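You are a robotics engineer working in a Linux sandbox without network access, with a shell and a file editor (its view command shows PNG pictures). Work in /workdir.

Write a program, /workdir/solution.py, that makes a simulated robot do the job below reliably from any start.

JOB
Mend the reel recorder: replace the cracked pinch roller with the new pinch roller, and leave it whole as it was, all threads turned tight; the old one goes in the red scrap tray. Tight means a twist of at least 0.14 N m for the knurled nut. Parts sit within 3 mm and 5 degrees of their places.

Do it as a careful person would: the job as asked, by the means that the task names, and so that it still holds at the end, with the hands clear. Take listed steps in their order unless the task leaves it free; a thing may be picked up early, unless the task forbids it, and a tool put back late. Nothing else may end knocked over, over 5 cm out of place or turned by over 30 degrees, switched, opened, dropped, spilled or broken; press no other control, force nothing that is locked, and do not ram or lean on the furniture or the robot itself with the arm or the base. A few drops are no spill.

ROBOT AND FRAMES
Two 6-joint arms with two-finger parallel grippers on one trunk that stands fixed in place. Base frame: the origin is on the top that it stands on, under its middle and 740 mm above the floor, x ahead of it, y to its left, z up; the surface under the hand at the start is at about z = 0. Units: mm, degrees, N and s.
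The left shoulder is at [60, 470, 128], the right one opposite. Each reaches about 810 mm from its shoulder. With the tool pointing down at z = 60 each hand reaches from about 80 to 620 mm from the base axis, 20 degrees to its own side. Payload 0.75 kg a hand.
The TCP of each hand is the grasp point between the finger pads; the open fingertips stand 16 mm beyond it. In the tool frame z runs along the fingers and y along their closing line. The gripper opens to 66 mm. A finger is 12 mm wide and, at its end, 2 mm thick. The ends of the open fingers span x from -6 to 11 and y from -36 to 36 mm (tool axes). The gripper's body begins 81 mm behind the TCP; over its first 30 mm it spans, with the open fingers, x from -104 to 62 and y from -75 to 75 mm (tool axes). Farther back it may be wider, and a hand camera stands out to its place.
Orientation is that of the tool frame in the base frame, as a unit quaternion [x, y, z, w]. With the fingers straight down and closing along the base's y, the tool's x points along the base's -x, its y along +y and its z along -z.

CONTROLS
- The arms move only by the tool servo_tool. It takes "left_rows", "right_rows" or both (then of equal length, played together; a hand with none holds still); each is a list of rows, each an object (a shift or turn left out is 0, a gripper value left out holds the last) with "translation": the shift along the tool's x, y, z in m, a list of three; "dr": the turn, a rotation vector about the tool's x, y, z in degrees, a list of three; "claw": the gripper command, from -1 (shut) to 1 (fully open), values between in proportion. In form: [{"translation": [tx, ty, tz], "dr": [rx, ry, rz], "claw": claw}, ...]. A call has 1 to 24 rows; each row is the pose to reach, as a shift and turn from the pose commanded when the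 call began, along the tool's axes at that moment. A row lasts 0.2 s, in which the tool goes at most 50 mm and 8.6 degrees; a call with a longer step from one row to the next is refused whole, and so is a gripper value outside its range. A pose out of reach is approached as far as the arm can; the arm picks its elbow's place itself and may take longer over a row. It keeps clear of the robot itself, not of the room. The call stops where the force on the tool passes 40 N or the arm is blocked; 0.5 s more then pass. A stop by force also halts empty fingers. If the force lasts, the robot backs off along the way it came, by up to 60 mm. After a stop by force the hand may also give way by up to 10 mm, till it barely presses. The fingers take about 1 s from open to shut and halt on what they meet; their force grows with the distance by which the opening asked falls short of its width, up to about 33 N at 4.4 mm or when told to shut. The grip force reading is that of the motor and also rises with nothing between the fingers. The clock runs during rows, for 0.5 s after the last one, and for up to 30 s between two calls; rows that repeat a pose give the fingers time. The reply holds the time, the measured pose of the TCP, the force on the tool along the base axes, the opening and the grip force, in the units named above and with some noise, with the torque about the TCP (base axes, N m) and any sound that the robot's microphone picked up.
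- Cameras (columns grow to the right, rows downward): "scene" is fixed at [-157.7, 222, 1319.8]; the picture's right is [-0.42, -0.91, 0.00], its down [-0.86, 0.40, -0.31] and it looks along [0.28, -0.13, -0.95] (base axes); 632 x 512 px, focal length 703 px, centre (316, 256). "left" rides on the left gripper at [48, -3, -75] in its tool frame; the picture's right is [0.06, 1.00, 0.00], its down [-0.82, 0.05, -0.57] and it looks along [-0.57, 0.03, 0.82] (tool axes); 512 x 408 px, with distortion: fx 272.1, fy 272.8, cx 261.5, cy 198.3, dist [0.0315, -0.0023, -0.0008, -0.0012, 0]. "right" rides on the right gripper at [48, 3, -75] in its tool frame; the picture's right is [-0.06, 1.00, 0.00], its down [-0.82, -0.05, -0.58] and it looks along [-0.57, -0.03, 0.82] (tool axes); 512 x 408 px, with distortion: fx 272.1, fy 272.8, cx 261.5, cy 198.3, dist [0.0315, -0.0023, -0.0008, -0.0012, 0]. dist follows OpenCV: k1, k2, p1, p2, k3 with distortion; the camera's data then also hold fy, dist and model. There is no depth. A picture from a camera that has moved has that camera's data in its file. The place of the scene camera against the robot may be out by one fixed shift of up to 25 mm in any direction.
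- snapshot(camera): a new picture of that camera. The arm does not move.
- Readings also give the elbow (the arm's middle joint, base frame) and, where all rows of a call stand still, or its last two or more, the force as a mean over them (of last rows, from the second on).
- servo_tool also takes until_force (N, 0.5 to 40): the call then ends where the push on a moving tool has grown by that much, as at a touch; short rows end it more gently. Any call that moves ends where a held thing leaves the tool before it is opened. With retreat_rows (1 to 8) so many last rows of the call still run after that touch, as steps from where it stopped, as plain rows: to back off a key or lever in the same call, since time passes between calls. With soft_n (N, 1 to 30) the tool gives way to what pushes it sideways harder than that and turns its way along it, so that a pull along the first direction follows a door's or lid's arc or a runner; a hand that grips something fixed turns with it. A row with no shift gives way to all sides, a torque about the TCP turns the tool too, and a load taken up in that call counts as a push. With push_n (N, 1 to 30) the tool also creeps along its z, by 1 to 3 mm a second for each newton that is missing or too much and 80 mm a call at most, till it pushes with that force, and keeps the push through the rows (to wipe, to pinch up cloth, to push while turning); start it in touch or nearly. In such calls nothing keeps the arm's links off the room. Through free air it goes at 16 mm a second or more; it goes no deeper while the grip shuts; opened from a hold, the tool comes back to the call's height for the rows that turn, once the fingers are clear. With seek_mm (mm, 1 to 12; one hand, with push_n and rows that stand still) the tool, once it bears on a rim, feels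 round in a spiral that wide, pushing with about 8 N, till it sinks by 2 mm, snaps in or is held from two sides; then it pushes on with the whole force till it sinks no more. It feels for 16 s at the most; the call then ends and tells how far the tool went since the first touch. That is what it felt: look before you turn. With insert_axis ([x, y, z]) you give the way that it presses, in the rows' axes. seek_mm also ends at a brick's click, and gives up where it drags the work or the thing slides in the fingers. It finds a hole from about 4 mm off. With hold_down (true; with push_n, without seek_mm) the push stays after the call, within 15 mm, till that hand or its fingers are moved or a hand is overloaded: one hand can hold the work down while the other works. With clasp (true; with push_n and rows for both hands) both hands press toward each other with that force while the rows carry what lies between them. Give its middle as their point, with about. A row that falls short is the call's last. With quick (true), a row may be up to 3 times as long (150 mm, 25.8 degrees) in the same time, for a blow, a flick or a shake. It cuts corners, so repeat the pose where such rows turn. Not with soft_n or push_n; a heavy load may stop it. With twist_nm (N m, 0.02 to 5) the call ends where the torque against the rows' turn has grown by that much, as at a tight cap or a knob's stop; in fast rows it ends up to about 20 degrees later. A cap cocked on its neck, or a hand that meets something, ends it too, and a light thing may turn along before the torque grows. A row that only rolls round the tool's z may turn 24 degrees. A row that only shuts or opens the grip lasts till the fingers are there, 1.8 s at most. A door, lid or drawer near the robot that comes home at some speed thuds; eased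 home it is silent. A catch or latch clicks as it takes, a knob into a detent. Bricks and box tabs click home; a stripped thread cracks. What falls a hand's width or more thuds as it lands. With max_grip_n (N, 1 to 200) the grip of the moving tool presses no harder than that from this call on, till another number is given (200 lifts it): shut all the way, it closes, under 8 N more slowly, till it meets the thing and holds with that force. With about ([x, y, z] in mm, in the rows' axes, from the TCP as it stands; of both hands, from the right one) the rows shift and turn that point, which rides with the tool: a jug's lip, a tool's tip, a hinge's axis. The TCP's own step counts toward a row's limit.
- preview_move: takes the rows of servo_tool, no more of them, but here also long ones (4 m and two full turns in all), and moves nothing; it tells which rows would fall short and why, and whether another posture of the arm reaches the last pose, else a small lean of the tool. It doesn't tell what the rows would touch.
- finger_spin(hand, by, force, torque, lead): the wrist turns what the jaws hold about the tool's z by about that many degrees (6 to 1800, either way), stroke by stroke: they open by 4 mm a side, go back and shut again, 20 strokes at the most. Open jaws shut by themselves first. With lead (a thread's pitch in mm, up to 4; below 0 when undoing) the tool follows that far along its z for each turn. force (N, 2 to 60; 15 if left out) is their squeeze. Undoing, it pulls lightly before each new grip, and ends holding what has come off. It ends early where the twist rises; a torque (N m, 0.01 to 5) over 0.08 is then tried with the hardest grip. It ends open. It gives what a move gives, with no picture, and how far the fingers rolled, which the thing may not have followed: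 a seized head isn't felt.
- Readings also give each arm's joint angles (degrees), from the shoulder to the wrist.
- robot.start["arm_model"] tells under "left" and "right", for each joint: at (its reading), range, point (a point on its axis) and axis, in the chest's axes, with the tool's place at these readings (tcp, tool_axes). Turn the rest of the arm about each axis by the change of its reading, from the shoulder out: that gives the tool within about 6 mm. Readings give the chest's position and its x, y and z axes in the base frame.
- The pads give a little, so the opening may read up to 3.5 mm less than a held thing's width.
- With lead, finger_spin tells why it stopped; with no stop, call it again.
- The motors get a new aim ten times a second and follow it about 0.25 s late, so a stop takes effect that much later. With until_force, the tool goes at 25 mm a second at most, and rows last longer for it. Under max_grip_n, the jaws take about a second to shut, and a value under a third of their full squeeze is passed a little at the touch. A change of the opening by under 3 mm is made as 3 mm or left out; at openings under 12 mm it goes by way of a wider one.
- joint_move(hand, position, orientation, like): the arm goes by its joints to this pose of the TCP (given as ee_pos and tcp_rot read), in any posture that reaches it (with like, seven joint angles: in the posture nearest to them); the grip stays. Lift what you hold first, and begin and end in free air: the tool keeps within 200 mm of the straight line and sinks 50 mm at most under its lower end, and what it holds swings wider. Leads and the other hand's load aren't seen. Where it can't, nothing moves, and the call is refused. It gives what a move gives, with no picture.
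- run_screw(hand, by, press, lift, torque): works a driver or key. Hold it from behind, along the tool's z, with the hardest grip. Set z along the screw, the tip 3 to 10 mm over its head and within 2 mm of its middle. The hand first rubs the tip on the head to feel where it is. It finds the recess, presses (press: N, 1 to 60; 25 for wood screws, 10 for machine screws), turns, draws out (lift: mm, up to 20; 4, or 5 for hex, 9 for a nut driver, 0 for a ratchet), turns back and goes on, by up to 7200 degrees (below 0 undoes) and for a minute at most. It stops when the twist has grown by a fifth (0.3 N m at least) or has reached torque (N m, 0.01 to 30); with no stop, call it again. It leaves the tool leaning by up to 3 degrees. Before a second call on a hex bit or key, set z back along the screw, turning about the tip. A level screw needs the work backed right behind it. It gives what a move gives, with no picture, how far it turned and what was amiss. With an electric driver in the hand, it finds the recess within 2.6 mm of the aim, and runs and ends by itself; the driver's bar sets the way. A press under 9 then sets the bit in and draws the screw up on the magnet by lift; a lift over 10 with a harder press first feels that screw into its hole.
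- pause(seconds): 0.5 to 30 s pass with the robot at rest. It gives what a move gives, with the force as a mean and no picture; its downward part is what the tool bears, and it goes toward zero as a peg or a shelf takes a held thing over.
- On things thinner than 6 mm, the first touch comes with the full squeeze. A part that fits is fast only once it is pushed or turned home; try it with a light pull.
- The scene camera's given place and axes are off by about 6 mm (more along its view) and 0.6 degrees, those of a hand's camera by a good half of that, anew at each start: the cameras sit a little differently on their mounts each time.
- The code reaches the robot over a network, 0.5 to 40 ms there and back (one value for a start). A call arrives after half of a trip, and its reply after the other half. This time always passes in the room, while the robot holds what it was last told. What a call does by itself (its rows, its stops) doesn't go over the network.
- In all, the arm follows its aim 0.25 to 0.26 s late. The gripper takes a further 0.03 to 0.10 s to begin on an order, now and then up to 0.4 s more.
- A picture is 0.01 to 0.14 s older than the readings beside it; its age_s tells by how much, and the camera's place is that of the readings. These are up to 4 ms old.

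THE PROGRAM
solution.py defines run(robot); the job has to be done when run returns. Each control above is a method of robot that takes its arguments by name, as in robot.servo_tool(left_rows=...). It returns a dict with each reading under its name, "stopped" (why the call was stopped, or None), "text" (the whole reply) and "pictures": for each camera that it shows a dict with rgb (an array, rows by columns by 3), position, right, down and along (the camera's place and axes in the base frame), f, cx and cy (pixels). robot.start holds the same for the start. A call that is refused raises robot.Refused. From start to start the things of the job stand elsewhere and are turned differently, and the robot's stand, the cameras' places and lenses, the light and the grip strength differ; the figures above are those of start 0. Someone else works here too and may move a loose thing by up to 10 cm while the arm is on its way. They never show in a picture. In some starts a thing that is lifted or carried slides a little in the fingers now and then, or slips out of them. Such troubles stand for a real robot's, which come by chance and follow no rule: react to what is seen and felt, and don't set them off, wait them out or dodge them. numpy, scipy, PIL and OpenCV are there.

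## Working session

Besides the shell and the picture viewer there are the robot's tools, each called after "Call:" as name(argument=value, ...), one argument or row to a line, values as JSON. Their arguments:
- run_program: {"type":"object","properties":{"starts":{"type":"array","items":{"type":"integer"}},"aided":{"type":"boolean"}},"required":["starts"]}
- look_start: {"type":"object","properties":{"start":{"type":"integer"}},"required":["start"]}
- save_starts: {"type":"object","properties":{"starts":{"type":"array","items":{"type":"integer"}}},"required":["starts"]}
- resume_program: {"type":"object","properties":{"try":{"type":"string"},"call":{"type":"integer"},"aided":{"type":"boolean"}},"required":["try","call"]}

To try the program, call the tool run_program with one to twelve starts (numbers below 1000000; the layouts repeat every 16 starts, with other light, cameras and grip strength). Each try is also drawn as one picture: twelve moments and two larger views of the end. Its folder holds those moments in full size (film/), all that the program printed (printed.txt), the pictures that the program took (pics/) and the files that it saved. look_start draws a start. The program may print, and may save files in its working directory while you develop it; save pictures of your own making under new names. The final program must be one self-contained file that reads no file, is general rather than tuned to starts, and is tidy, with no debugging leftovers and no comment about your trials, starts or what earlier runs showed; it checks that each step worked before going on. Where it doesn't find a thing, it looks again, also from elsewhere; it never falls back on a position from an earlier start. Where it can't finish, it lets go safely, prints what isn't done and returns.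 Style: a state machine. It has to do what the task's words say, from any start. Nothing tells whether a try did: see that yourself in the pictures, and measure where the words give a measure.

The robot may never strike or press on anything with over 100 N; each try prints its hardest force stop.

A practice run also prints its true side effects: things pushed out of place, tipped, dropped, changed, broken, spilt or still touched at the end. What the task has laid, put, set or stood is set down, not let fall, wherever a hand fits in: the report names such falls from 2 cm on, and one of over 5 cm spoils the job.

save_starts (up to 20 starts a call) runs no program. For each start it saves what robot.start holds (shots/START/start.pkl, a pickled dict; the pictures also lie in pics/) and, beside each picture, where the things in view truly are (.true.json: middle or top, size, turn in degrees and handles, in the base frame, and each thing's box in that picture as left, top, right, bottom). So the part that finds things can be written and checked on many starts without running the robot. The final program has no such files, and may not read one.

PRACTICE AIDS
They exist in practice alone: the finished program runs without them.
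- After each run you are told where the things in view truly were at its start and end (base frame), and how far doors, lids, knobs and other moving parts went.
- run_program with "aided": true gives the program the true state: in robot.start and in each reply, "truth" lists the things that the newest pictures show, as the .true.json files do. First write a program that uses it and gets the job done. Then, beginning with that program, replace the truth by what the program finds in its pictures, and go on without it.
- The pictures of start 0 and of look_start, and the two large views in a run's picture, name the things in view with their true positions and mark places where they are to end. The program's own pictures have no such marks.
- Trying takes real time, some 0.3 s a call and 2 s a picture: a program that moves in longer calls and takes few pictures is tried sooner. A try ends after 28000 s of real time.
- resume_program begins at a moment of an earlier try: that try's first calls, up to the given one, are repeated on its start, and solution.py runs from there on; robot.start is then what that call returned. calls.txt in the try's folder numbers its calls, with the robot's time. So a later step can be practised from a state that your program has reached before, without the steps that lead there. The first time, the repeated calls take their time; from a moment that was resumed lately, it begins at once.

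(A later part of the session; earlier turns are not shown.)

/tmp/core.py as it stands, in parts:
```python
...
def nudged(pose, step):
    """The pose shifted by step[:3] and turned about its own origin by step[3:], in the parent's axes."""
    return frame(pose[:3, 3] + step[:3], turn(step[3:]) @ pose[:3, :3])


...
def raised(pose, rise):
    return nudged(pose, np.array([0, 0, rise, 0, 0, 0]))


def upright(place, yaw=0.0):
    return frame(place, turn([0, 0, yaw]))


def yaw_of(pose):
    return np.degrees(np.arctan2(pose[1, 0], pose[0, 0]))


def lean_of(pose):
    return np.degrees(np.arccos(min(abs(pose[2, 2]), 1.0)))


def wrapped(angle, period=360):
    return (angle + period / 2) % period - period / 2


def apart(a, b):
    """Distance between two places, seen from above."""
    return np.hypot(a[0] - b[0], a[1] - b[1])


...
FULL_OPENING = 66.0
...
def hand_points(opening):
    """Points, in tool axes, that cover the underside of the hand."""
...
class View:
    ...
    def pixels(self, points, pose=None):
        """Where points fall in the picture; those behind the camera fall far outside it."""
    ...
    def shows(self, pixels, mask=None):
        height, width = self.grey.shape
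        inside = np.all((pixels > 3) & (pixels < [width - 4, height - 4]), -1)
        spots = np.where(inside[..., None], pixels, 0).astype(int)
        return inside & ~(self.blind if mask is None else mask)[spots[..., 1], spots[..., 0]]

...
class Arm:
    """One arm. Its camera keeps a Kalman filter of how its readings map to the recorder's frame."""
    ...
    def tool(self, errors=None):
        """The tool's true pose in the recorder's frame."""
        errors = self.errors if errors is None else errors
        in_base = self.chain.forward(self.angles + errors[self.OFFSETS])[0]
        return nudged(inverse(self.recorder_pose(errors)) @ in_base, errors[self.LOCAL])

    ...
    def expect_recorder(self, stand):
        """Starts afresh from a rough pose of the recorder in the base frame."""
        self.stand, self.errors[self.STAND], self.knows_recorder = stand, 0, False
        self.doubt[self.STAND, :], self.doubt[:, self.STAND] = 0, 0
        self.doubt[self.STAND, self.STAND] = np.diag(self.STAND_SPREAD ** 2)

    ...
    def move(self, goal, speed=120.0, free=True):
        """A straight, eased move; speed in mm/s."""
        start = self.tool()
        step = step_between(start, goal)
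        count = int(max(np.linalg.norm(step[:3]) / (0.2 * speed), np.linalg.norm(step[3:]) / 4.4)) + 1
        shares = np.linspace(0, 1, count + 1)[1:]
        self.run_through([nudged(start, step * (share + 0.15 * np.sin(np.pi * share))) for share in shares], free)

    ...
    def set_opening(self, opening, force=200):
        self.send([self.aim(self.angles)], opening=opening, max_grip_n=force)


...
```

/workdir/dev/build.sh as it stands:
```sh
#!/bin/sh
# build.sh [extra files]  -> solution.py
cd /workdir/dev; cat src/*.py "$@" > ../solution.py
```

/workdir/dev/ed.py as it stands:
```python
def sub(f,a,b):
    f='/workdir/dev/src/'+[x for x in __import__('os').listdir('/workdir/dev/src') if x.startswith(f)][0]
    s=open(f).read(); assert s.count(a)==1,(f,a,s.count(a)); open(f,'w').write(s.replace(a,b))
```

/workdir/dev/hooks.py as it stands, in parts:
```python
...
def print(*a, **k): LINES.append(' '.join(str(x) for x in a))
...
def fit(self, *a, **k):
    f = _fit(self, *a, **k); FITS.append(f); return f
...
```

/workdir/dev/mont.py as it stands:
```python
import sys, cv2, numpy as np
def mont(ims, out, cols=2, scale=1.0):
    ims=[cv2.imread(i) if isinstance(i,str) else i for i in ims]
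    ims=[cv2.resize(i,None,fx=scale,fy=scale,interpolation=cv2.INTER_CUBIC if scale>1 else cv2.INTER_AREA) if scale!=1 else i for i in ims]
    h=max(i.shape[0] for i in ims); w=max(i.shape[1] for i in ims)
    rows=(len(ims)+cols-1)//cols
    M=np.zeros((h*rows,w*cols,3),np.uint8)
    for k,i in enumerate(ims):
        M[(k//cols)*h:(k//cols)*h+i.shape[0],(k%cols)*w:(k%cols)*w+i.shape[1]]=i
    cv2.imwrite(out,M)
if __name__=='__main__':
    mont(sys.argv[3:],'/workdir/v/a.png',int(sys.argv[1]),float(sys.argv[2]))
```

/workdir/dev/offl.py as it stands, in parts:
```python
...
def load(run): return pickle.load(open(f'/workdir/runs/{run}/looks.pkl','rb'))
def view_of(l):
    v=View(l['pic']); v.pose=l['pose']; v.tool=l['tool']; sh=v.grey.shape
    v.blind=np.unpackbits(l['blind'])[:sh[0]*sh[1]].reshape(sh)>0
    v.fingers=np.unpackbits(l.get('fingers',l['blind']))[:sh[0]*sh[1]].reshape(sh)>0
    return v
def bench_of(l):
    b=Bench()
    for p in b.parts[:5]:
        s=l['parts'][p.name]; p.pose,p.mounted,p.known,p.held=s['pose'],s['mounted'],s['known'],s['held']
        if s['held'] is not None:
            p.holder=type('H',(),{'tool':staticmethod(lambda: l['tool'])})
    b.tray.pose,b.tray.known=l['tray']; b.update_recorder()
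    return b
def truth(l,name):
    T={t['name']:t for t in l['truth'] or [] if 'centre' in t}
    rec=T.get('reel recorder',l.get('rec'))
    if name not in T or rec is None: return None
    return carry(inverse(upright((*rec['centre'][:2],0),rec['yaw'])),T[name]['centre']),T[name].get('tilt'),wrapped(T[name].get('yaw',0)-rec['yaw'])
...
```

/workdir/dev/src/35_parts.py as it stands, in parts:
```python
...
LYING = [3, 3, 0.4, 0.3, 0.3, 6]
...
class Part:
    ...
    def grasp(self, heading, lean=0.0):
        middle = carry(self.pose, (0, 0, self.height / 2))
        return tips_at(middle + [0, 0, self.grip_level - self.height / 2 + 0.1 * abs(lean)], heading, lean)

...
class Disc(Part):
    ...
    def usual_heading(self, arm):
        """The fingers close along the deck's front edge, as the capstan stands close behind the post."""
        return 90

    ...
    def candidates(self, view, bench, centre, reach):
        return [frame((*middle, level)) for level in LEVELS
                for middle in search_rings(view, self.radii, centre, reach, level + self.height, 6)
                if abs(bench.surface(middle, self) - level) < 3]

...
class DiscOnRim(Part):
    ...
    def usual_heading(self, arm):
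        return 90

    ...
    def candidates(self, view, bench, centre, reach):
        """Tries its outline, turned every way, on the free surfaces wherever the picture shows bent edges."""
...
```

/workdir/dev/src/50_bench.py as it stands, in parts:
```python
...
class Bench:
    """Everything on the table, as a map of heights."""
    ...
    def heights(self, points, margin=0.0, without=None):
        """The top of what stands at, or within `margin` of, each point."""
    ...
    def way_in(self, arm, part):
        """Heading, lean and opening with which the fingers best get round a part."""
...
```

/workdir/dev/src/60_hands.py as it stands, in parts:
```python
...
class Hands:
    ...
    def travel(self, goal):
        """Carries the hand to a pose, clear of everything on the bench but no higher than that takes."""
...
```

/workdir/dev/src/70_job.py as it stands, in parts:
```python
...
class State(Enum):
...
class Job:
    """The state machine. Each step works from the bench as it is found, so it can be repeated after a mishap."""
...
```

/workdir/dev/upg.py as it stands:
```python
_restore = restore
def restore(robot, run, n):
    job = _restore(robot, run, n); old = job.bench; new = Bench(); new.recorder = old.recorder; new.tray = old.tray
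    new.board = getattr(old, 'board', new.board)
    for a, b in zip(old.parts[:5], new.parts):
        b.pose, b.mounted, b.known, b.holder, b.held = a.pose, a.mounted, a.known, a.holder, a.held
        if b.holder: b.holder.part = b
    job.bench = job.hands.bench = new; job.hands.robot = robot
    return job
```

```bash
cd /workdir/runs; for d in 032_*; do echo == $d; grep -E "^(DROP|SEARCH|CRASH)" $d/log.txt | sed -E 's/np.(True|False)_/\1/g; s/array//; s/np.float64//' | cut -c1-150 | awk '!/^SEARCH/ || c++<6'; done; cd ../dev; grep -E "rim|find new" ../runs/032_start0/log.txt | tail -4 | cut -c1-160;  grep -E "find dust" ../runs/032_start6/log.txt | tail -2 | cut -c1-160; grep -E "head co" ../runs/032_start7/log.txt | head -8 | cut -c1-160
```

```text
== 032_start0
DROP #189 dust washer from [ 43.7 -38.6 120.8]
SEARCH #192-194 dust washer known [True, False] true (([ 45.6, -37. ,  77. ]), 0, 1.0)
DROP #266 new pinch roller from [-125.   -53.7   80.7]
SEARCH #269-283 new pinch roller known [False, True] true (([-139.1,  -51.9,   24. ]), 90, 90.0)
SEARCH #284-292 new pinch roller known [False, True] true (([-139.1,  -51.9,   24. ]), 90, 90.0)
SEARCH #293-301 new pinch roller known [False, True] true (([-139.1,  -51.9,   24. ]), 90, 90.0)
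SEARCH #302-310 new pinch roller known [False, True] true (([-139.1,  -51.9,   24. ]), 90, 90.0)
== 032_start1
DROP #190 dust washer from [ 42.6 -39.5 120.8]
SEARCH #193-195 dust washer known [True, False] true (([ 44., -38.,  77.]), 0, 0.0)
DROP #238 cracked pinch roller from [ 45.3 -45.1 119.5]
SEARCH #241-243 cracked pinch roller known [True, False] true (([ 47., -45.,  80.]), 0, 0.0)
DROP #284 new pinch roller from [-171.1  -57.8   81.2]
SEARCH #287-289 new pinch roller known [True, False] true (([-171.,  -56.,   19.]), 0, -1.0)
== 032_start2
DROP #165 knurled nut from [137.1   2.8  92.3]
SEARCH #168-170 knurled nut known [False, False, True] true (([141. ,   0.5,  18. ]), 180, -114.0)
SEARCH #192-195 knurled nut known [False, False, True] true (([110.6, -31.1,  72. ]), 180, 155.0)
SEARCH #233-243 knurled nut known [False, True, False] true (([114.4, -82. ,  78. ]), 90, -150.0)
SEARCH #280-283 knurled nut known [True, False, False] true (([164.3,  39.9,  18. ]), 0, 158.0)
DROP #323 dust washer from [167.    2.5  82. ]
SEARCH #326-370 dust washer known [False, False] true None
SEARCH #371-419 dust washer known [False, False] true None
== 032_start3
DROP #245 new pinch roller from [-40.6 -47.9 101. ]
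SEARCH #248-250 new pinch roller known [True, False] true (([-87.8, -74.6,  73. ]), 0, -156.0)
DROP #307 dust washer from [187.2  13.3  65.3]
SEARCH #310-314 dust washer known [True, False] true (([186.6,  11.6,  16. ]), 0, 4.0)
== 032_start4
DROP #162 knurled nut from [143.8   5.5  94. ]
SEARCH #165-167 knurled nut known [True, False, False] true (([143.3,   6. ,  18. ]), 0, -74.0)
DROP #232 dust washer from [ 63.  -31.4 119.9]
SEARCH #235-237 dust washer known [True, False] true (([ 66.9, -31.4,  70. ]), 0, 0.0)
DROP #336 new pinch roller from [-83.2 -52.5  97.4]
SEARCH #339-341 new pinch roller known [True, False] true (([-81.9, -52.2,  73. ]), 0, 0.0)
== 032_start5
DROP #213 cracked pinch roller from [ 89.4 -41.1 103. ]
SEARCH #216-218 cracked pinch roller known [True, False] true (([ 91.2, -41.1,  73. ]), 0, 1.0)
== 032_start6
DROP #178 dust washer from [165.6   1.3  80.8]
SEARCH #181-187 dust washer known [True, False] true (([141.8,  75.8,  16. ]), 0, 8.0)
== 032_start7
DROP #44 head cover from [ 35.  -20.  121.4]
SEARCH #47-99 head cover known [False] true (([ 44.8,   6.3, 101. ]), 90, -9.0)
SEARCH #100-156 head cover known [False] true (([ 44.8,   6.3, 101. ]), 90, -9.0)
SEARCH #157-213 head cover known [False] true (([ 44.8,   6.3, 101. ]), 90, -9.0)
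SEARCH #214-270 head cover known [False] true (([ 44.8,   6.3, 101. ]), 90, -9.0)
  #304 find new pin NO [-138.8  -52.6   11.8] n=38 s=0.38 fits=6 err [ 0.4 -0.7 -5.7] tilt 90 cpu 0.4
  #306 find new pin NO [-138.8  -52.6   11.8] n=38 s=0.50 fits=9 err [ 0.4 -0.7 -5.7] tilt 90 cpu 0.4
  #308 find new pin NO [-138.8  -52.6   11.8] n=32 s=0.31 fits=6 err [ 0.4 -0.7 -5.7] tilt 90 cpu 0.4
  #310 find new pin NO [-138.8  -52.6   11.8] n=35 s=0.36 fits=3 err [ 0.4 -0.7 -5.7] tilt 90 cpu 0.3
  #183 find dust wa NO [229.1  23.7  46.4] n=32 s=0.33 fits=5 err [ 87.3 -52.2  34.4] tilt 0 cpu 0.4
  #185 find dust wa NO [229.1  23.7  46.4] n=31 s=0.31 fits=5  cpu 0.3
  #35 grip head co open 43.9 force 32.5 held [-1.2  0.  28.4]
DROP #44 head cover from [ 35.  -20.  121.4]
Trouble in the step 'take off the head cover': dropped on purpose.
  #49 find head co NO [ 92.8  17.5 121.3] n=78 s=0.53 fits=25 err [48.  11.2 43.8] tilt 90 cpu 3.0
  #51 find head co NO [ 92.8  17.5 121.3] n=80 s=0.45 fits=26 err [48.  11.2 43.8] tilt 90 cpu 2.7
  #53 find head co NO [ 92.8  17.5 121.3] n=84 s=0.48 fits=29 err [48.  11.2 43.8] tilt 90 cpu 2.6
  #55 find head co NO [ 92.8  17.5 121.3] n=83 s=0.49 fits=27 err [48.  11.2 43.8] tilt 90 cpu 3.1
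  #57 find head co NO [ 92.8  17.5 121.3] n=111 s=0.61 fits=26 err [48.  11.2 43.8] tilt 90 cpu 3.0
```

```bash
cd /workdir/dev; cat > t_rim3.py <<'EOF'
from offl import *
from mont import mont
ims=[]; seen=[]
for l in load('032_start2'):
    t=truth(l,'dust washer')
    if l['n']<326 or t is None: continue
    v=view_of(l); b=bench_of(l); p=v.pixels(t[0])
    if not v.shows(p[None])[0] or any(np.linalg.norm(v.pose[:3,3]-s)<30 for s in seen): continue
    seen.append(v.pose[:3,3]); part=b.washer.on_rim
    c=part.candidates(v,b,t[0][:2]+[20,-30],130); out=[]
    for pose in c:
        f=part.fit(v,pose,LYING,(4,3,2)); out.append(f"{'*' if apart(f.pose[:3,3],t[0])<5 else ' '}{f.count}/{f.share:.2f}")
    f=max([part.fit(v,upright((*t[0][:2],12),y),LYING,(4,3,2)) for y in range(0,180,10)],key=lambda f:f.count)
    print(l['n'],t,' '.join(out),'| direct',f.count,round(f.share,2),round(yaw_of(f.pose)))
    im=cv2.copyMakeBorder(np.ascontiguousarray(l['pic']['rgb'][...,::-1]),40,40,40,40,0); x,y=p.astype(int)+40
    ims.append(cv2.resize(im[y-35:y+35,x-35:x+35],None,fx=3.5,fy=3.5,interpolation=cv2.INTER_CUBIC))
for l in load('032_start7'):
    if l['n'] in (49,51,53,55): ims.append(cv2.resize(np.ascontiguousarray(l['pic']['rgb'][:,52:460,::-1]),(245,245)))
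mont(ims[:15],'/workdir/v/a.png',5,1)
EOF
python3 t_rim3.py
```

```text
328 (array([171.96,   4.  ,  22.  ]), 90, 20.0)  60/0.59  27/0.27  23/0.23  35/0.39 *45/0.45  23/0.23  23/0.30  20/0.34 | direct 75 0.73 19
336 (array([171.96,   4.  ,  22.  ]), 90, 20.0)  56/0.54  39/0.39 *37/0.37  30/0.29  26/0.48  38/0.39  13/0.13  29/0.29 | direct 62 0.63 20
338 (array([171.96,   4.  ,  22.  ]), 90, 20.0)  31/0.31 *53/0.54  41/0.41  28/0.28  18/0.18  19/0.37  16/0.18  48/0.48 | direct 50 0.72 20
348 (array([171.96,   4.  ,  22.  ]), 90, 20.0)  57/0.55  50/0.51  37/0.37  27/0.44  25/0.45  35/0.35  43/0.40  44/0.41 | direct 69 0.67 20
352 (array([171.96,   4.  ,  22.  ]), 90, 20.0)  30/0.56  29/0.27  20/0.28  20/0.20  38/0.37  30/0.28  42/0.49  22/0.21 | direct 53 0.74 24
354 (array([171.96,   4.  ,  22.  ]), 90, 20.0)  34/0.33 *27/0.50  24/0.43  20/0.19  31/0.31  31/0.31  22/0.22  37/0.44 | direct 50 0.89 20
375 (array([171.96,   4.  ,  22.  ]), 90, 20.0)  30/0.30  44/0.42  32/0.32 *39/0.39  45/0.45  28/0.28  24/0.24  25/0.25 | direct 70 0.7 20
```

View /workdir/v/a.png

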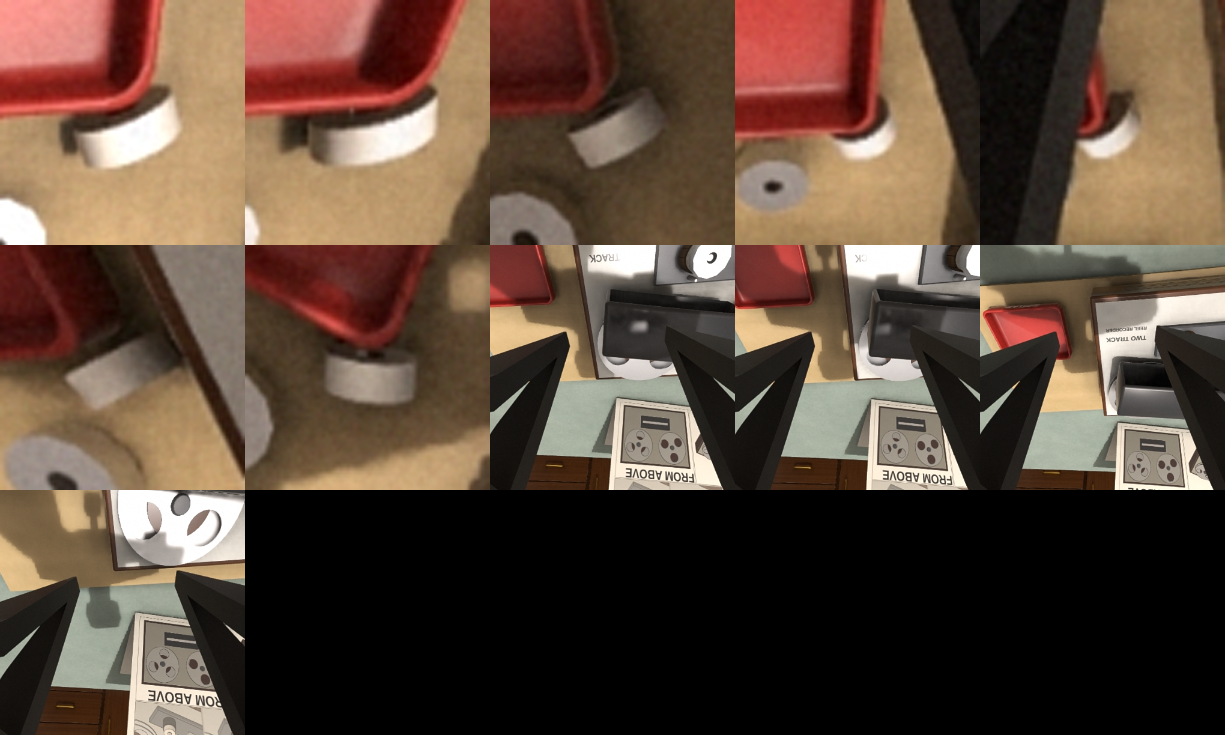

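```bash
cd /workdir/dev; cat > /tmp/e6.py <<'EOF'
import sys; sys.path.insert(0,'/workdir/dev')
from ed import sub
sub('35', '''    def hidden_at(self, pose):
        top = pose''', '''    def ways_round(self, arm):
        """Headings from which it can be gripped, each with its width that way and a price in mm of room."""
        return [(heading, self.width, abs(heading - 90) / 200) for heading in arm.headings]

    def hidden_at(self, pose):
        top = pose''')
sub('35', '''        return 90

    def facing(self, eye):
        """From one''', '''        return 90

    def ways_round(self, arm):
        """By its faces, or across its diameter where a face stands against something."""
        middle = arm.headings.mean()
        return [(middle + wrapped(yaw_of(self.pose) + swing - middle, 180), width, price)
                for swing, width, price in ((90, self.width, 0), (0, self.height, 6))]

    def fills(self, opening):
        return self.width - 6 < opening < self.height + 1.5

    def facing(self, eye):
        """From one''')
sub('35', "bench.heights(spots, 4, self)", "bench.heights(spots, 1.5, self)")
sub('50', '''        headings, middle = arm.headings, arm.headings.mean()
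        if isinstance(part, DiscOnRim):
            headings = [middle + wrapped(yaw_of(part.pose) - middle, 180)]
''', '')
sub('50', '''        for heading, lean, play in product(headings, (0, -15, 15), (16, 7)):
            pose, underside = part.grasp(heading, lean), hand_points(part.width + play)
''', '''        for (heading, width, price), lean, play in product(part.ways_round(arm), (0, -8, 8, -16, 16), (16, 7)):
            pose, underside = part.grasp(heading, lean), hand_points(width + play)
''')
sub('50', '''            price = (16 - play) / 3 + abs(lean) / 2 + abs(heading - part.usual_heading(arm)) / 200
''', '')
sub('50', "ways.append((room - price, heading, lean, part.width + play))", "ways.append((room - price - (16 - play) / 3 - abs(lean) / 1.5, heading, lean, width + play))")
sub('60', "lean_of(arm.tool()) > 8", "lean_of(arm.tool()) > 5")
sub('60', "arm.set_opening(min(part.width + 14, FULL_OPENING))", "arm.set_opening(min(max(arm.opening, part.width - 2) + 16, FULL_OPENING))")
sub('60', '''            self.travel(viewpoint)
            view''', '''            self.travel(viewpoint)
            if not self.arm.part and self.arm.opening < FULL_OPENING - 3:
                self.arm.set_opening(FULL_OPENING)
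            view''')
sub('60', '''                arm.move(nudged(raised(grasp, rise), np.r_[shift * way, 0, 0, 0]), speed, free=False)
            arm.set_opening(FULL_OPENING)
''', '''                arm.move(nudged(raised(grasp, rise), np.r_[shift * way, 0, 0, 0]), speed, free=False)
''')
sub('70', "self.bench.cover, 225, 100", "self.bench.cover, 230, 100")
EOF
python3 /tmp/e6.py; cat > /tmp/t.py <<'EOF'
import sys; sys.path.insert(0,'/workdir/dev')
from offl import *
import time
class R: pass
r=R(); r.start=pickle.load(open('/workdir/shots/0/start.pkl','rb'))
b=Bench(); a=Arm(r,'left',b.recorder); a.expect_recorder(upright((207,6,0),-98))
p=b.new.on_rim; p.pose=upright((-160,-52,12),90); t=time.time(); print('axis along x, free', b.way_in(a,p), time.time()-t)
print(p.grasp(90)[:3,1], p.pose[:3,1])
p.pose=upright((-139,-52,12),90); print(b.way_in(a,p))
EOF
python3 /tmp/t.py
```

```text
axis along x, free (np.float64(0.0), 0, 29.0) 0.053160667419433594
[-1.  0.  0.] [-1.  0.  0.]
(np.float64(0.0), -16, 29.0)
```

```bash
cd /workdir/dev; python3 - <<'EOF'
from ed import sub
sub('35', "((90, self.width, 0), (0, self.height, 6))", "((0, self.width, 0), (90, self.height, 6))")
EOF
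python3 /tmp/t.py; grep -E "^#" ../runs/032_start0/log.txt | tail -5;  grep -E "^#" ../runs/032_start2/log.txt | tail -5; grep -E "^#" ../runs/032_start6/log.txt | tail -5; cat > x3.py <<'EOF'
RESUME = ('032_start0', 269)
EOF
./build.sh hooks.py upg.py x3.py
```

```text
axis along x, free (np.float64(0.0), 0, 40.0) 0.0630960464477539
[-1.  0.  0.] [-1.  0.  0.]
(np.float64(0.0), -16, 40.0)
#246 t=320.6 fit_roller
#269 t=349.3 fit_roller
#284 t=385.4 fit_roller
#293 t=402.4 fit_roller
#302 t=419.2 fit_roller
#305 t=432.1 remove_washer
#326 t=457.3 remove_washer
#371 t=573.2 remove_washer
#420 t=693.4 remove_washer
#469 t=814.6 remove_washer
#160 t=228.0 remove_washer
#181 t=252.2 remove_washer
#188 t=264.1 remove_washer
#189 t=265.3 remove_washer
#190 t=266.5 remove_washer
```

```bash
cd /workdir/dev; cat > x3.py <<'EOF'
CASES = {349.3: ('032_start0', 269), 457.3: ('032_start2', 326), 252.2: ('032_start6', 181)}
_run = run
def run(robot):
    global RESUME
    RESUME = CASES[min(CASES, key=lambda t: abs(t - robot.start['time_s']))]
    _run(robot)
def _stop(self): print('STOP HERE'); return State.DONE
Job.scrap_roller = Job.fit_washer = _stop
EOF
./build.sh hooks.py upg.py x3.py
```

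```text
(no output)
```

Call:
resume_program(
  try="032_start0",
  call=269,
  aided=true,
)

```text
start 0: the program ran to its end; ended at 994 s after 260 calls; force stops 0; side effects: none; picture: runs/033_start0/film.png
truly, at the start (base frame, mm): reel recorder middle [207.0, 6.0, 58.0], turned -98.0 degrees; new pinch roller middle [177.0, 202.0, 19.0], turned -98.0 degrees; head cover middle [165.0, 12.0, 90.0], turned -98.0 degrees; red scrap tray top [135.0, -206.0, 16.0], turned -98.0 degrees; recorder leaflet middle [553.0, 101.0, 133.0], turned -90.0 degrees; recorder project board middle [225.0, 4.0, 6.0], turned -98.0 degrees; red scrap tray middle [135.0, -206.0, 22.0], turned -98.0 degrees
truly, at the end (base frame, mm): reel recorder middle [207.0, 6.0, 58.0], turned -98.0 degrees; new pinch roller middle [175.0, 151.0, 24.0], turned -8.0 degrees; dust washer middle [202.0, -246.0, 16.0], turned 144.0 degrees; knurled nut middle [210.0, -195.0, 18.0], turned 148.0 degrees; head cover middle [276.0, -227.0, 36.0], turned -98.0 degrees; cracked pinch roller middle [136.0, -207.0, 23.0], turned -99.0 degrees; red scrap tray top [135.0, -206.0, 16.0], turned -98.0 degrees; orange t-shirt middle [420.0, 544.0, 39.0], its own corners (two of the hem, then the upper outer ends) [[415.0, 463.0, 6.0], [397.0, 539.0, 5.0], [518.0, 560.0, 5.0], [347.0, 483.0, 7.0]], the middle of its top edge [473.0, 636.0, 6.0], 17% lying open; red scrap tray middle [135.0, -206.0, 22.0], turned -98.0 degrees; wash tub middle [430.0, 535.0, 43.0], turned -90.0 degrees; recorder leaflet middle [553.0, 101.0, 133.0], turned -90.0 degrees
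Trouble in the step 'fit the new roller': the new pinch roller is not to be found.
Trouble in the step 'fit the new roller': the new pinch roller is not to be found.
Trouble in the step 'fit the new roller': the new pinch roller is not to be found.
Trouble in the step 'fit the new roller': the new pinch roller is not to be found.
oller; put the dust washer back; put the knurled nut back; turn the knurled nut tight; snap the head cover home; check that the cracked roller lies in the tray.
```

Call:
resume_program(
  try="032_start2",
  call=326,
  aided=true,
)

```text
start 2: the program ran to its end; ended at 583 s after 91 calls; force stops 0; side effects: none; picture: runs/034_start2/film.png
truly, at the start (base frame, mm): reel recorder middle [210.0, -28.0, 58.0], turned -91.0 degrees; new pinch roller middle [157.0, 163.0, 19.0], turned -91.0 degrees; head cover middle [167.0, -27.0, 90.0], turned -91.0 degrees; red scrap tray top [164.0, -247.0, 16.0], turned -91.0 degrees; recorder leaflet middle [495.0, 108.0, 133.0], turned -91.0 degrees; red scrap tray middle [164.0, -247.0, 22.0], turned -91.0 degrees; recorder project board middle [228.0, -28.0, 6.0], turned -91.0 degrees
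truly, at the end (base frame, mm): reel recorder middle [210.0, -28.0, 58.0], turned -91.0 degrees; new pinch roller middle [157.0, 163.0, 19.0], turned -91.0 degrees; dust washer middle [236.0, -278.0, 16.0], turned -114.0 degrees; knurled nut middle [236.0, -229.0, 18.0], turned -13.0 degrees; head cover middle [307.0, -250.0, 36.0], turned -91.0 degrees; cracked pinch roller middle [164.0, -51.0, 81.0], turned -91.0 degrees; red scrap tray top [163.0, -247.0, 16.0], turned -91.0 degrees; red scrap tray middle [163.0, -247.0, 22.0], turned -91.0 degrees; orange t-shirt middle [420.0, 544.0, 39.0], its own corners (two of the hem, then the upper outer ends) [[416.0, 463.0, 6.0], [397.0, 539.0, 5.0], [518.0, 560.0, 5.0], [347.0, 483.0, 7.0]], the middle of its top edge [473.0, 636.0, 6.0], 17% lying open; wash tub middle [430.0, 535.0, 43.0], turned -90.0 degrees; recorder leaflet middle [495.0, 108.0, 133.0], turned -91.0 degrees; recorder project board middle [228.0, -28.0, 6.0], turned -91.0 degrees
```

Call:
resume_program(
  try="032_start6",
  call=181,
  aided=true,
)

```text
start 6: the program ran to its end; ended at 271 s after 13 calls; force stops 0; side effects: none; picture: runs/035_start6/film.png
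truly, at the start (base frame, mm): reel recorder middle [206.0, -46.0, 58.0], turned -97.0 degrees; new pinch roller middle [171.0, 149.0, 19.0], turned -96.0 degrees; head cover middle [164.0, -42.0, 90.0], turned -97.0 degrees; red scrap tray top [140.0, -260.0, 16.0], turned -96.0 degrees; recorder project board middle [224.0, -48.0, 6.0], turned -96.0 degrees; red scrap tray middle [140.0, -260.0, 22.0], turned -96.0 degrees; recorder leaflet middle [598.0, 48.0, 133.0], turned -90.0 degrees
truly, at the end (base frame, mm): reel recorder middle [206.0, -46.0, 58.0], turned -97.0 degrees; new pinch roller middle [171.0, 149.0, 19.0], turned -96.0 degrees; dust washer middle [264.0, -196.0, 16.0], turned -89.0 degrees; knurled nut middle [214.0, -248.0, 18.0], turned 151.0 degrees; head cover middle [278.0, -277.0, 36.0], turned -96.0 degrees; cracked pinch roller middle [158.0, -65.0, 81.0], turned -96.0 degrees; red scrap tray top [140.0, -260.0, 16.0], turned -96.0 degrees; red scrap tray middle [140.0, -260.0, 22.0], turned -96.0 degrees; orange t-shirt middle [470.0, 494.0, 39.0], its own corners (two of the hem, then the upper outer ends) [[465.0, 413.0, 6.0], [447.0, 489.0, 5.0], [568.0, 510.0, 5.0], [397.0, 433.0, 7.0]], the middle of its top edge [523.0, 586.0, 6.0], 17% lying open; wash tub middle [480.0, 485.0, 43.0], turned -90.0 degrees; recorder project board middle [224.0, -48.0, 6.0], turned -96.0 degrees
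Trouble in the step 'lift off the dust washer': the fingers cannot get at the dust washer.
Trouble in the step 'lift off the dust washer': the fingers cannot get at the dust washer.
Trouble in the step 'lift off the dust washer': the fingers cannot get at the dust washer.
Trouble in the step 'lift off the dust washer': the fingers cannot get at the dust washer.
oller; put the dust washer back; put the knurled nut back; turn the knurled nut tight; snap the head cover home; check that the cracked roller lies in the tray.
```

```bash
cd /workdir/dev; head -12 ../runs/033_start0/log.txt | cut -c1-150; head -8 ../runs/035_start6/log.txt | cut -c1-150; cat > t_rim3.py <<'EOF'
from offl import *
from mont import mont
ims=[]; seen=[]
run,name,lo=sys.argv[1],sys.argv[2],int(sys.argv[3])
for l in load(run):
    t=truth(l,name)
    if l['n']<lo or t is None: continue
    v=view_of(l); b=bench_of(l); p=v.pixels(t[0])
    if not v.shows(p[None])[0] or any(np.linalg.norm(v.pose[:3,3]-s)<30 for s in seen): continue
    seen.append(v.pose[:3,3]); part=[d for d in b.discs if d.name==name][0].on_rim
    c=part.candidates(v,b,t[0][:2]+[20,-30],130); out=[]
    for pose in c:
        f=part.fit(v,pose,LYING,(4,3,2)); out.append(f"{'*' if apart(f.pose[:3,3],t[0])<5 else ' '}{f.count}/{f.share:.2f}")
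    f=max([part.fit(v,upright((*t[0][:2],12),y),LYING,(4,3,2)) for y in range(0,180,10)],key=lambda f:f.count)
    print(l['n'],(v.pose[:3,3]-t[0]).round(),' '.join(out),'| direct',f.count,round(f.share,2),round(yaw_of(f.pose)))
    im=cv2.copyMakeBorder(np.ascontiguousarray(l['pic']['rgb'][...,::-1]),40,40,40,40,0); x,y=p.astype(int)+40
    ims.append(cv2.resize(im[y-35:y+35,x-35:x+35],None,fx=3.5,fy=3.5,interpolation=cv2.INTER_CUBIC))
mont(ims[:10],'/workdir/v/a.png',5,1)
EOF
python3 t_rim3.py 033_start0 'new pinch roller' 269; echo; python3 t_rim3.py 032_start0 'new pinch roller' 269
```

```text
#269 t=0 fit_roller
  #272 find new pin NO [-61.1 -50.   99.6] n=29 s=0.28 fits=5 err [78.   1.8 82.1] tilt 90 cpu 0.4
  #274 find new pin NO [-61.1 -50.   99.6] n=41 s=0.41 fits=11 err [78.   1.8 82.1] tilt 90 cpu 0.4
  #276 find new pin NO [-61.1 -50.   99.6] n=33 s=0.33 fits=5 err [78.   1.8 82.1] tilt 90 cpu 0.3
  #278 find new pin NO [-61.1 -50.   99.6] n=25 s=0.25 fits=4 err [78.   1.8 82.1] tilt 90 cpu 0.3
  #280 find new pin NO [-61.1 -50.   99.6] n=42 s=0.44 fits=5 err [78.   1.8 82.1] tilt 90 cpu 0.3
  #282 look l n=119 share=0.84 ok=True d=[ 0.7  0.4  2.   0.1 -0.2 -0. ]
  #282 find new pin NO [-61.1 -50.   99.6] n=24 s=0.24 fits=7 err [78.   1.8 82.1] tilt 90 cpu 0.4
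  #284 find new pin NO [-61.1 -50.   99.6] n=36 s=0.38 fits=5 err [78.   1.8 82.1] tilt 90 cpu 0.3
  #286 find new pin NO [-61.1 -50.   99.6] n=20 s=0.20 fits=4 err [78.   1.8 82.1] tilt 90 cpu 0.3
  #288 look l n=261 share=0.85 ok=True d=[-0.5 -0.1 -1.7 -0.   0.1 -0. ]
  #288 find new pin NO [-61.1 -50.   99.6] n=38 s=0.37 fits=8 err [78.   1.8 82.1] tilt 90 cpu 0.4
#181 t=0 remove_washer
  #184 find dust wa NO [229.1  23.7  46.4] n=22 s=0.22 fits=4 err [ 87.3 -52.2  34.4] tilt 0 cpu 0.3
  #186 find dust wa NO [229.1  23.7  46.4] n=27 s=0.90 fits=3 err [ 87.3 -52.2  34.4] tilt 0 cpu 0.2
  #188 find dust wa ok [142.   74.1  12.1] n=93 s=0.93 fits=3 err [ 0.1 -1.7  0.1] tilt 0 cpu 0.2
Trouble in the step 'lift off the dust washer': the fingers cannot get at the dust washer.
#189 t=262.6 remove_washer
Trouble in the step 'lift off the dust washer': the fingers cannot get at the dust washer.
#190 t=263.8 remove_washer
272 [ 82. -73. 216.]  29/0.28  28/0.28  32/0.31  28/0.28  34/0.34  33/0.32  24/0.24  27/0.26 | direct 35 0.37 68
274 [ 34. -83. 217.] *42/0.78  29/0.33  27/0.26  22/0.39  29/0.29  25/0.25  27/0.26  28/0.32 | direct 46 0.85 90
276 [ 34.  -3. 218.]  21/0.21  27/0.50  23/0.43  24/0.44  21/0.39  29/0.35  24/0.26  20/0.20 | direct 27 0.75 89
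278 [143.  -4. 216.]  36/0.36  33/0.33  25/0.26  19/0.35  29/0.29  28/0.28  15/0.20  30/0.30 | direct 26 0.25 111
280 [  34. -164.  214.] *43/0.80  25/0.23  19/0.35  28/0.27  23/0.21  44/0.42  32/0.32  33/0.33 | direct 50 0.49 2
284 [-74. -83. 216.] *55/0.89  14/0.14  26/0.26  26/0.26  23/0.22  16/0.29  18/0.33  27/0.26 | direct 55 0.89 90
290 [-75.  -4. 219.]  22/0.22  16/0.16 *42/0.91  25/0.28  24/0.24  16/0.16  23/0.29  18/0.18 | direct 43 0.91 90
292 [ -77. -163.  215.] *58/0.67  29/0.29  37/0.49  36/0.35  31/0.31  24/0.28  21/0.20  35/0.35 | direct 65 0.76 90
307 [-30.  -1. 236.]  36/0.36  23/0.23  35/0.65  32/0.59  34/0.34  36/0.36  16/0.30  26/0.26 | direct 32 0.59 92
309 [-186.  -83.  217.] *80/0.96  23/0.34  17/0.20  26/0.28  20/0.20  27/0.50  22/0.39  20/0.20 | direct 80 0.96 89

271 [ 82. -73. 216.]  29/0.27  31/0.31  27/0.26  32/0.32  25/0.26  32/0.31  26/0.33  21/0.21 | direct 36 0.35 67
273 [ 34. -84. 217.] *48/0.89  25/0.25  31/0.30  19/0.32  20/0.36  38/0.38  27/0.27  33/0.33 | direct 50 0.86 90
275 [ 33.  -3. 217.]  25/0.46  16/0.20  12/0.22  13/0.24  21/0.39  30/0.30  22/0.21  19/0.25 | direct 26 0.72 93
277 [143.  -4. 217.]  18/0.33  25/0.25  38/0.38  23/0.25  26/0.26  20/0.20  17/0.17  21/0.21 | direct 27 0.26 109
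279 [  35. -162.  216.] *47/0.66  21/0.20  43/0.42  32/0.31  41/0.40  19/0.33  33/0.59  19/0.35 | direct 46 0.45 178
283 [-75. -84. 217.] *86/0.89  28/0.28  32/0.43  20/0.20  19/0.34  15/0.28  22/0.41  22/0.22 | direct 84 0.87 90
```

View /workdir/v/a.png

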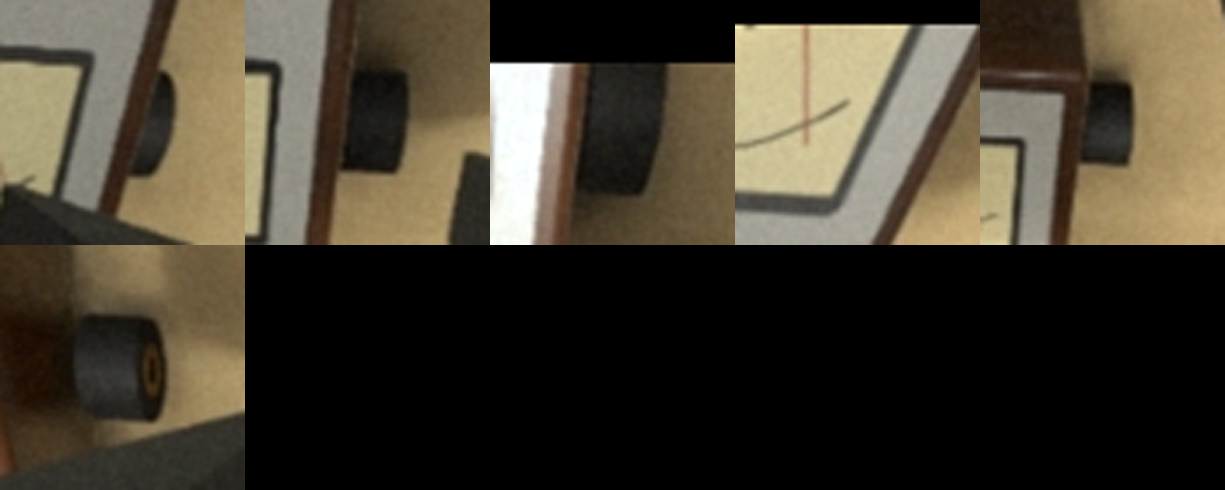

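```bash
cd /workdir/dev; nproc; cat > t_rim4.py <<'EOF'
from offl import *
import glob, random
from multiprocessing import Pool
cv2.setNumThreads(1)
def one(run):
    L=[l for l in load(run) if l['truth'] and l['located'] and l['pose'][2,3]>170]; random.seed(1); random.shuffle(L); out=[]
    for k,l in enumerate(L[:8]):
        v=view_of(l); b=bench_of(l); d=b.discs[k%4]; d.known=d.mounted=False; d.holder=None; part=d.on_rim
        rims=[t[0] for t in (truth(l,x.name) for x in b.discs) if t is not None and 20<t[1]<160]
        for pose in part.candidates(v,b,l['tool'][:2,3]+[0,30],130):
            f=part.fit(v,pose,LYING,(4,3,2))
            if not any(apart(f.pose[:3,3],r)<8 for r in rims) and f.count>=30: out.append((round(f.count*f.share**2),f.count,round(float(f.share),2),d.name[:4],run[4:],l['n']))
    return out
if __name__=='__main__':
    runs=[r.split('/')[-1] for r in glob.glob('/workdir/runs/03[02]_*')]
    res=sorted(sum(Pool(4).map(one,runs),[]),reverse=True); print(len(res),res[:16]); print(sorted(res,key=lambda r:-r[2])[:10])
EOF
OMP_NUM_THREADS=1 OPENBLAS_NUM_THREADS=1 python3 t_rim4.py
```

```text
2
402 [(17, 38, 0.67, 'dust', 'start38', 309), (17, 37, 0.69, 'new ', 'start32', 12), (15, 53, 0.54, 'dust', 'start2', 29), (13, 52, 0.5, 'knur', 'start0', 10), (13, 51, 0.51, 'dust', 'start36', 455), (13, 51, 0.51, 'dust', 'start0', 18), (12, 49, 0.49, 'knur', 'start2', 485), (12, 40, 0.56, 'dust', 'start37', 164), (12, 33, 0.61, 'new ', 'start38', 12), (10, 49, 0.46, 'knur', 'start35', 422), (10, 47, 0.46, 'knur', 'start36', 10), (10, 47, 0.45, 'dust', 'start42', 178), (10, 31, 0.57, 'new ', 'start0', 275), (10, 30, 0.58, 'crac', 'start40', 39), (9, 47, 0.44, 'knur', 'start40', 135), (9, 46, 0.45, 'new ', 'start7', 118)]
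[(17, 37, 0.69, 'new ', 'start32', 12), (17, 38, 0.67, 'dust', 'start38', 309), (12, 33, 0.61, 'new ', 'start38', 12), (10, 30, 0.58, 'crac', 'start40', 39), (10, 31, 0.57, 'new ', 'start0', 275), (12, 40, 0.56, 'dust', 'start37', 164), (15, 53, 0.54, 'dust', 'start2', 29), (8, 30, 0.53, 'new ', 'start7', 118), (13, 51, 0.51, 'dust', 'start36', 455), (13, 51, 0.51, 'dust', 'start0', 18)]
```

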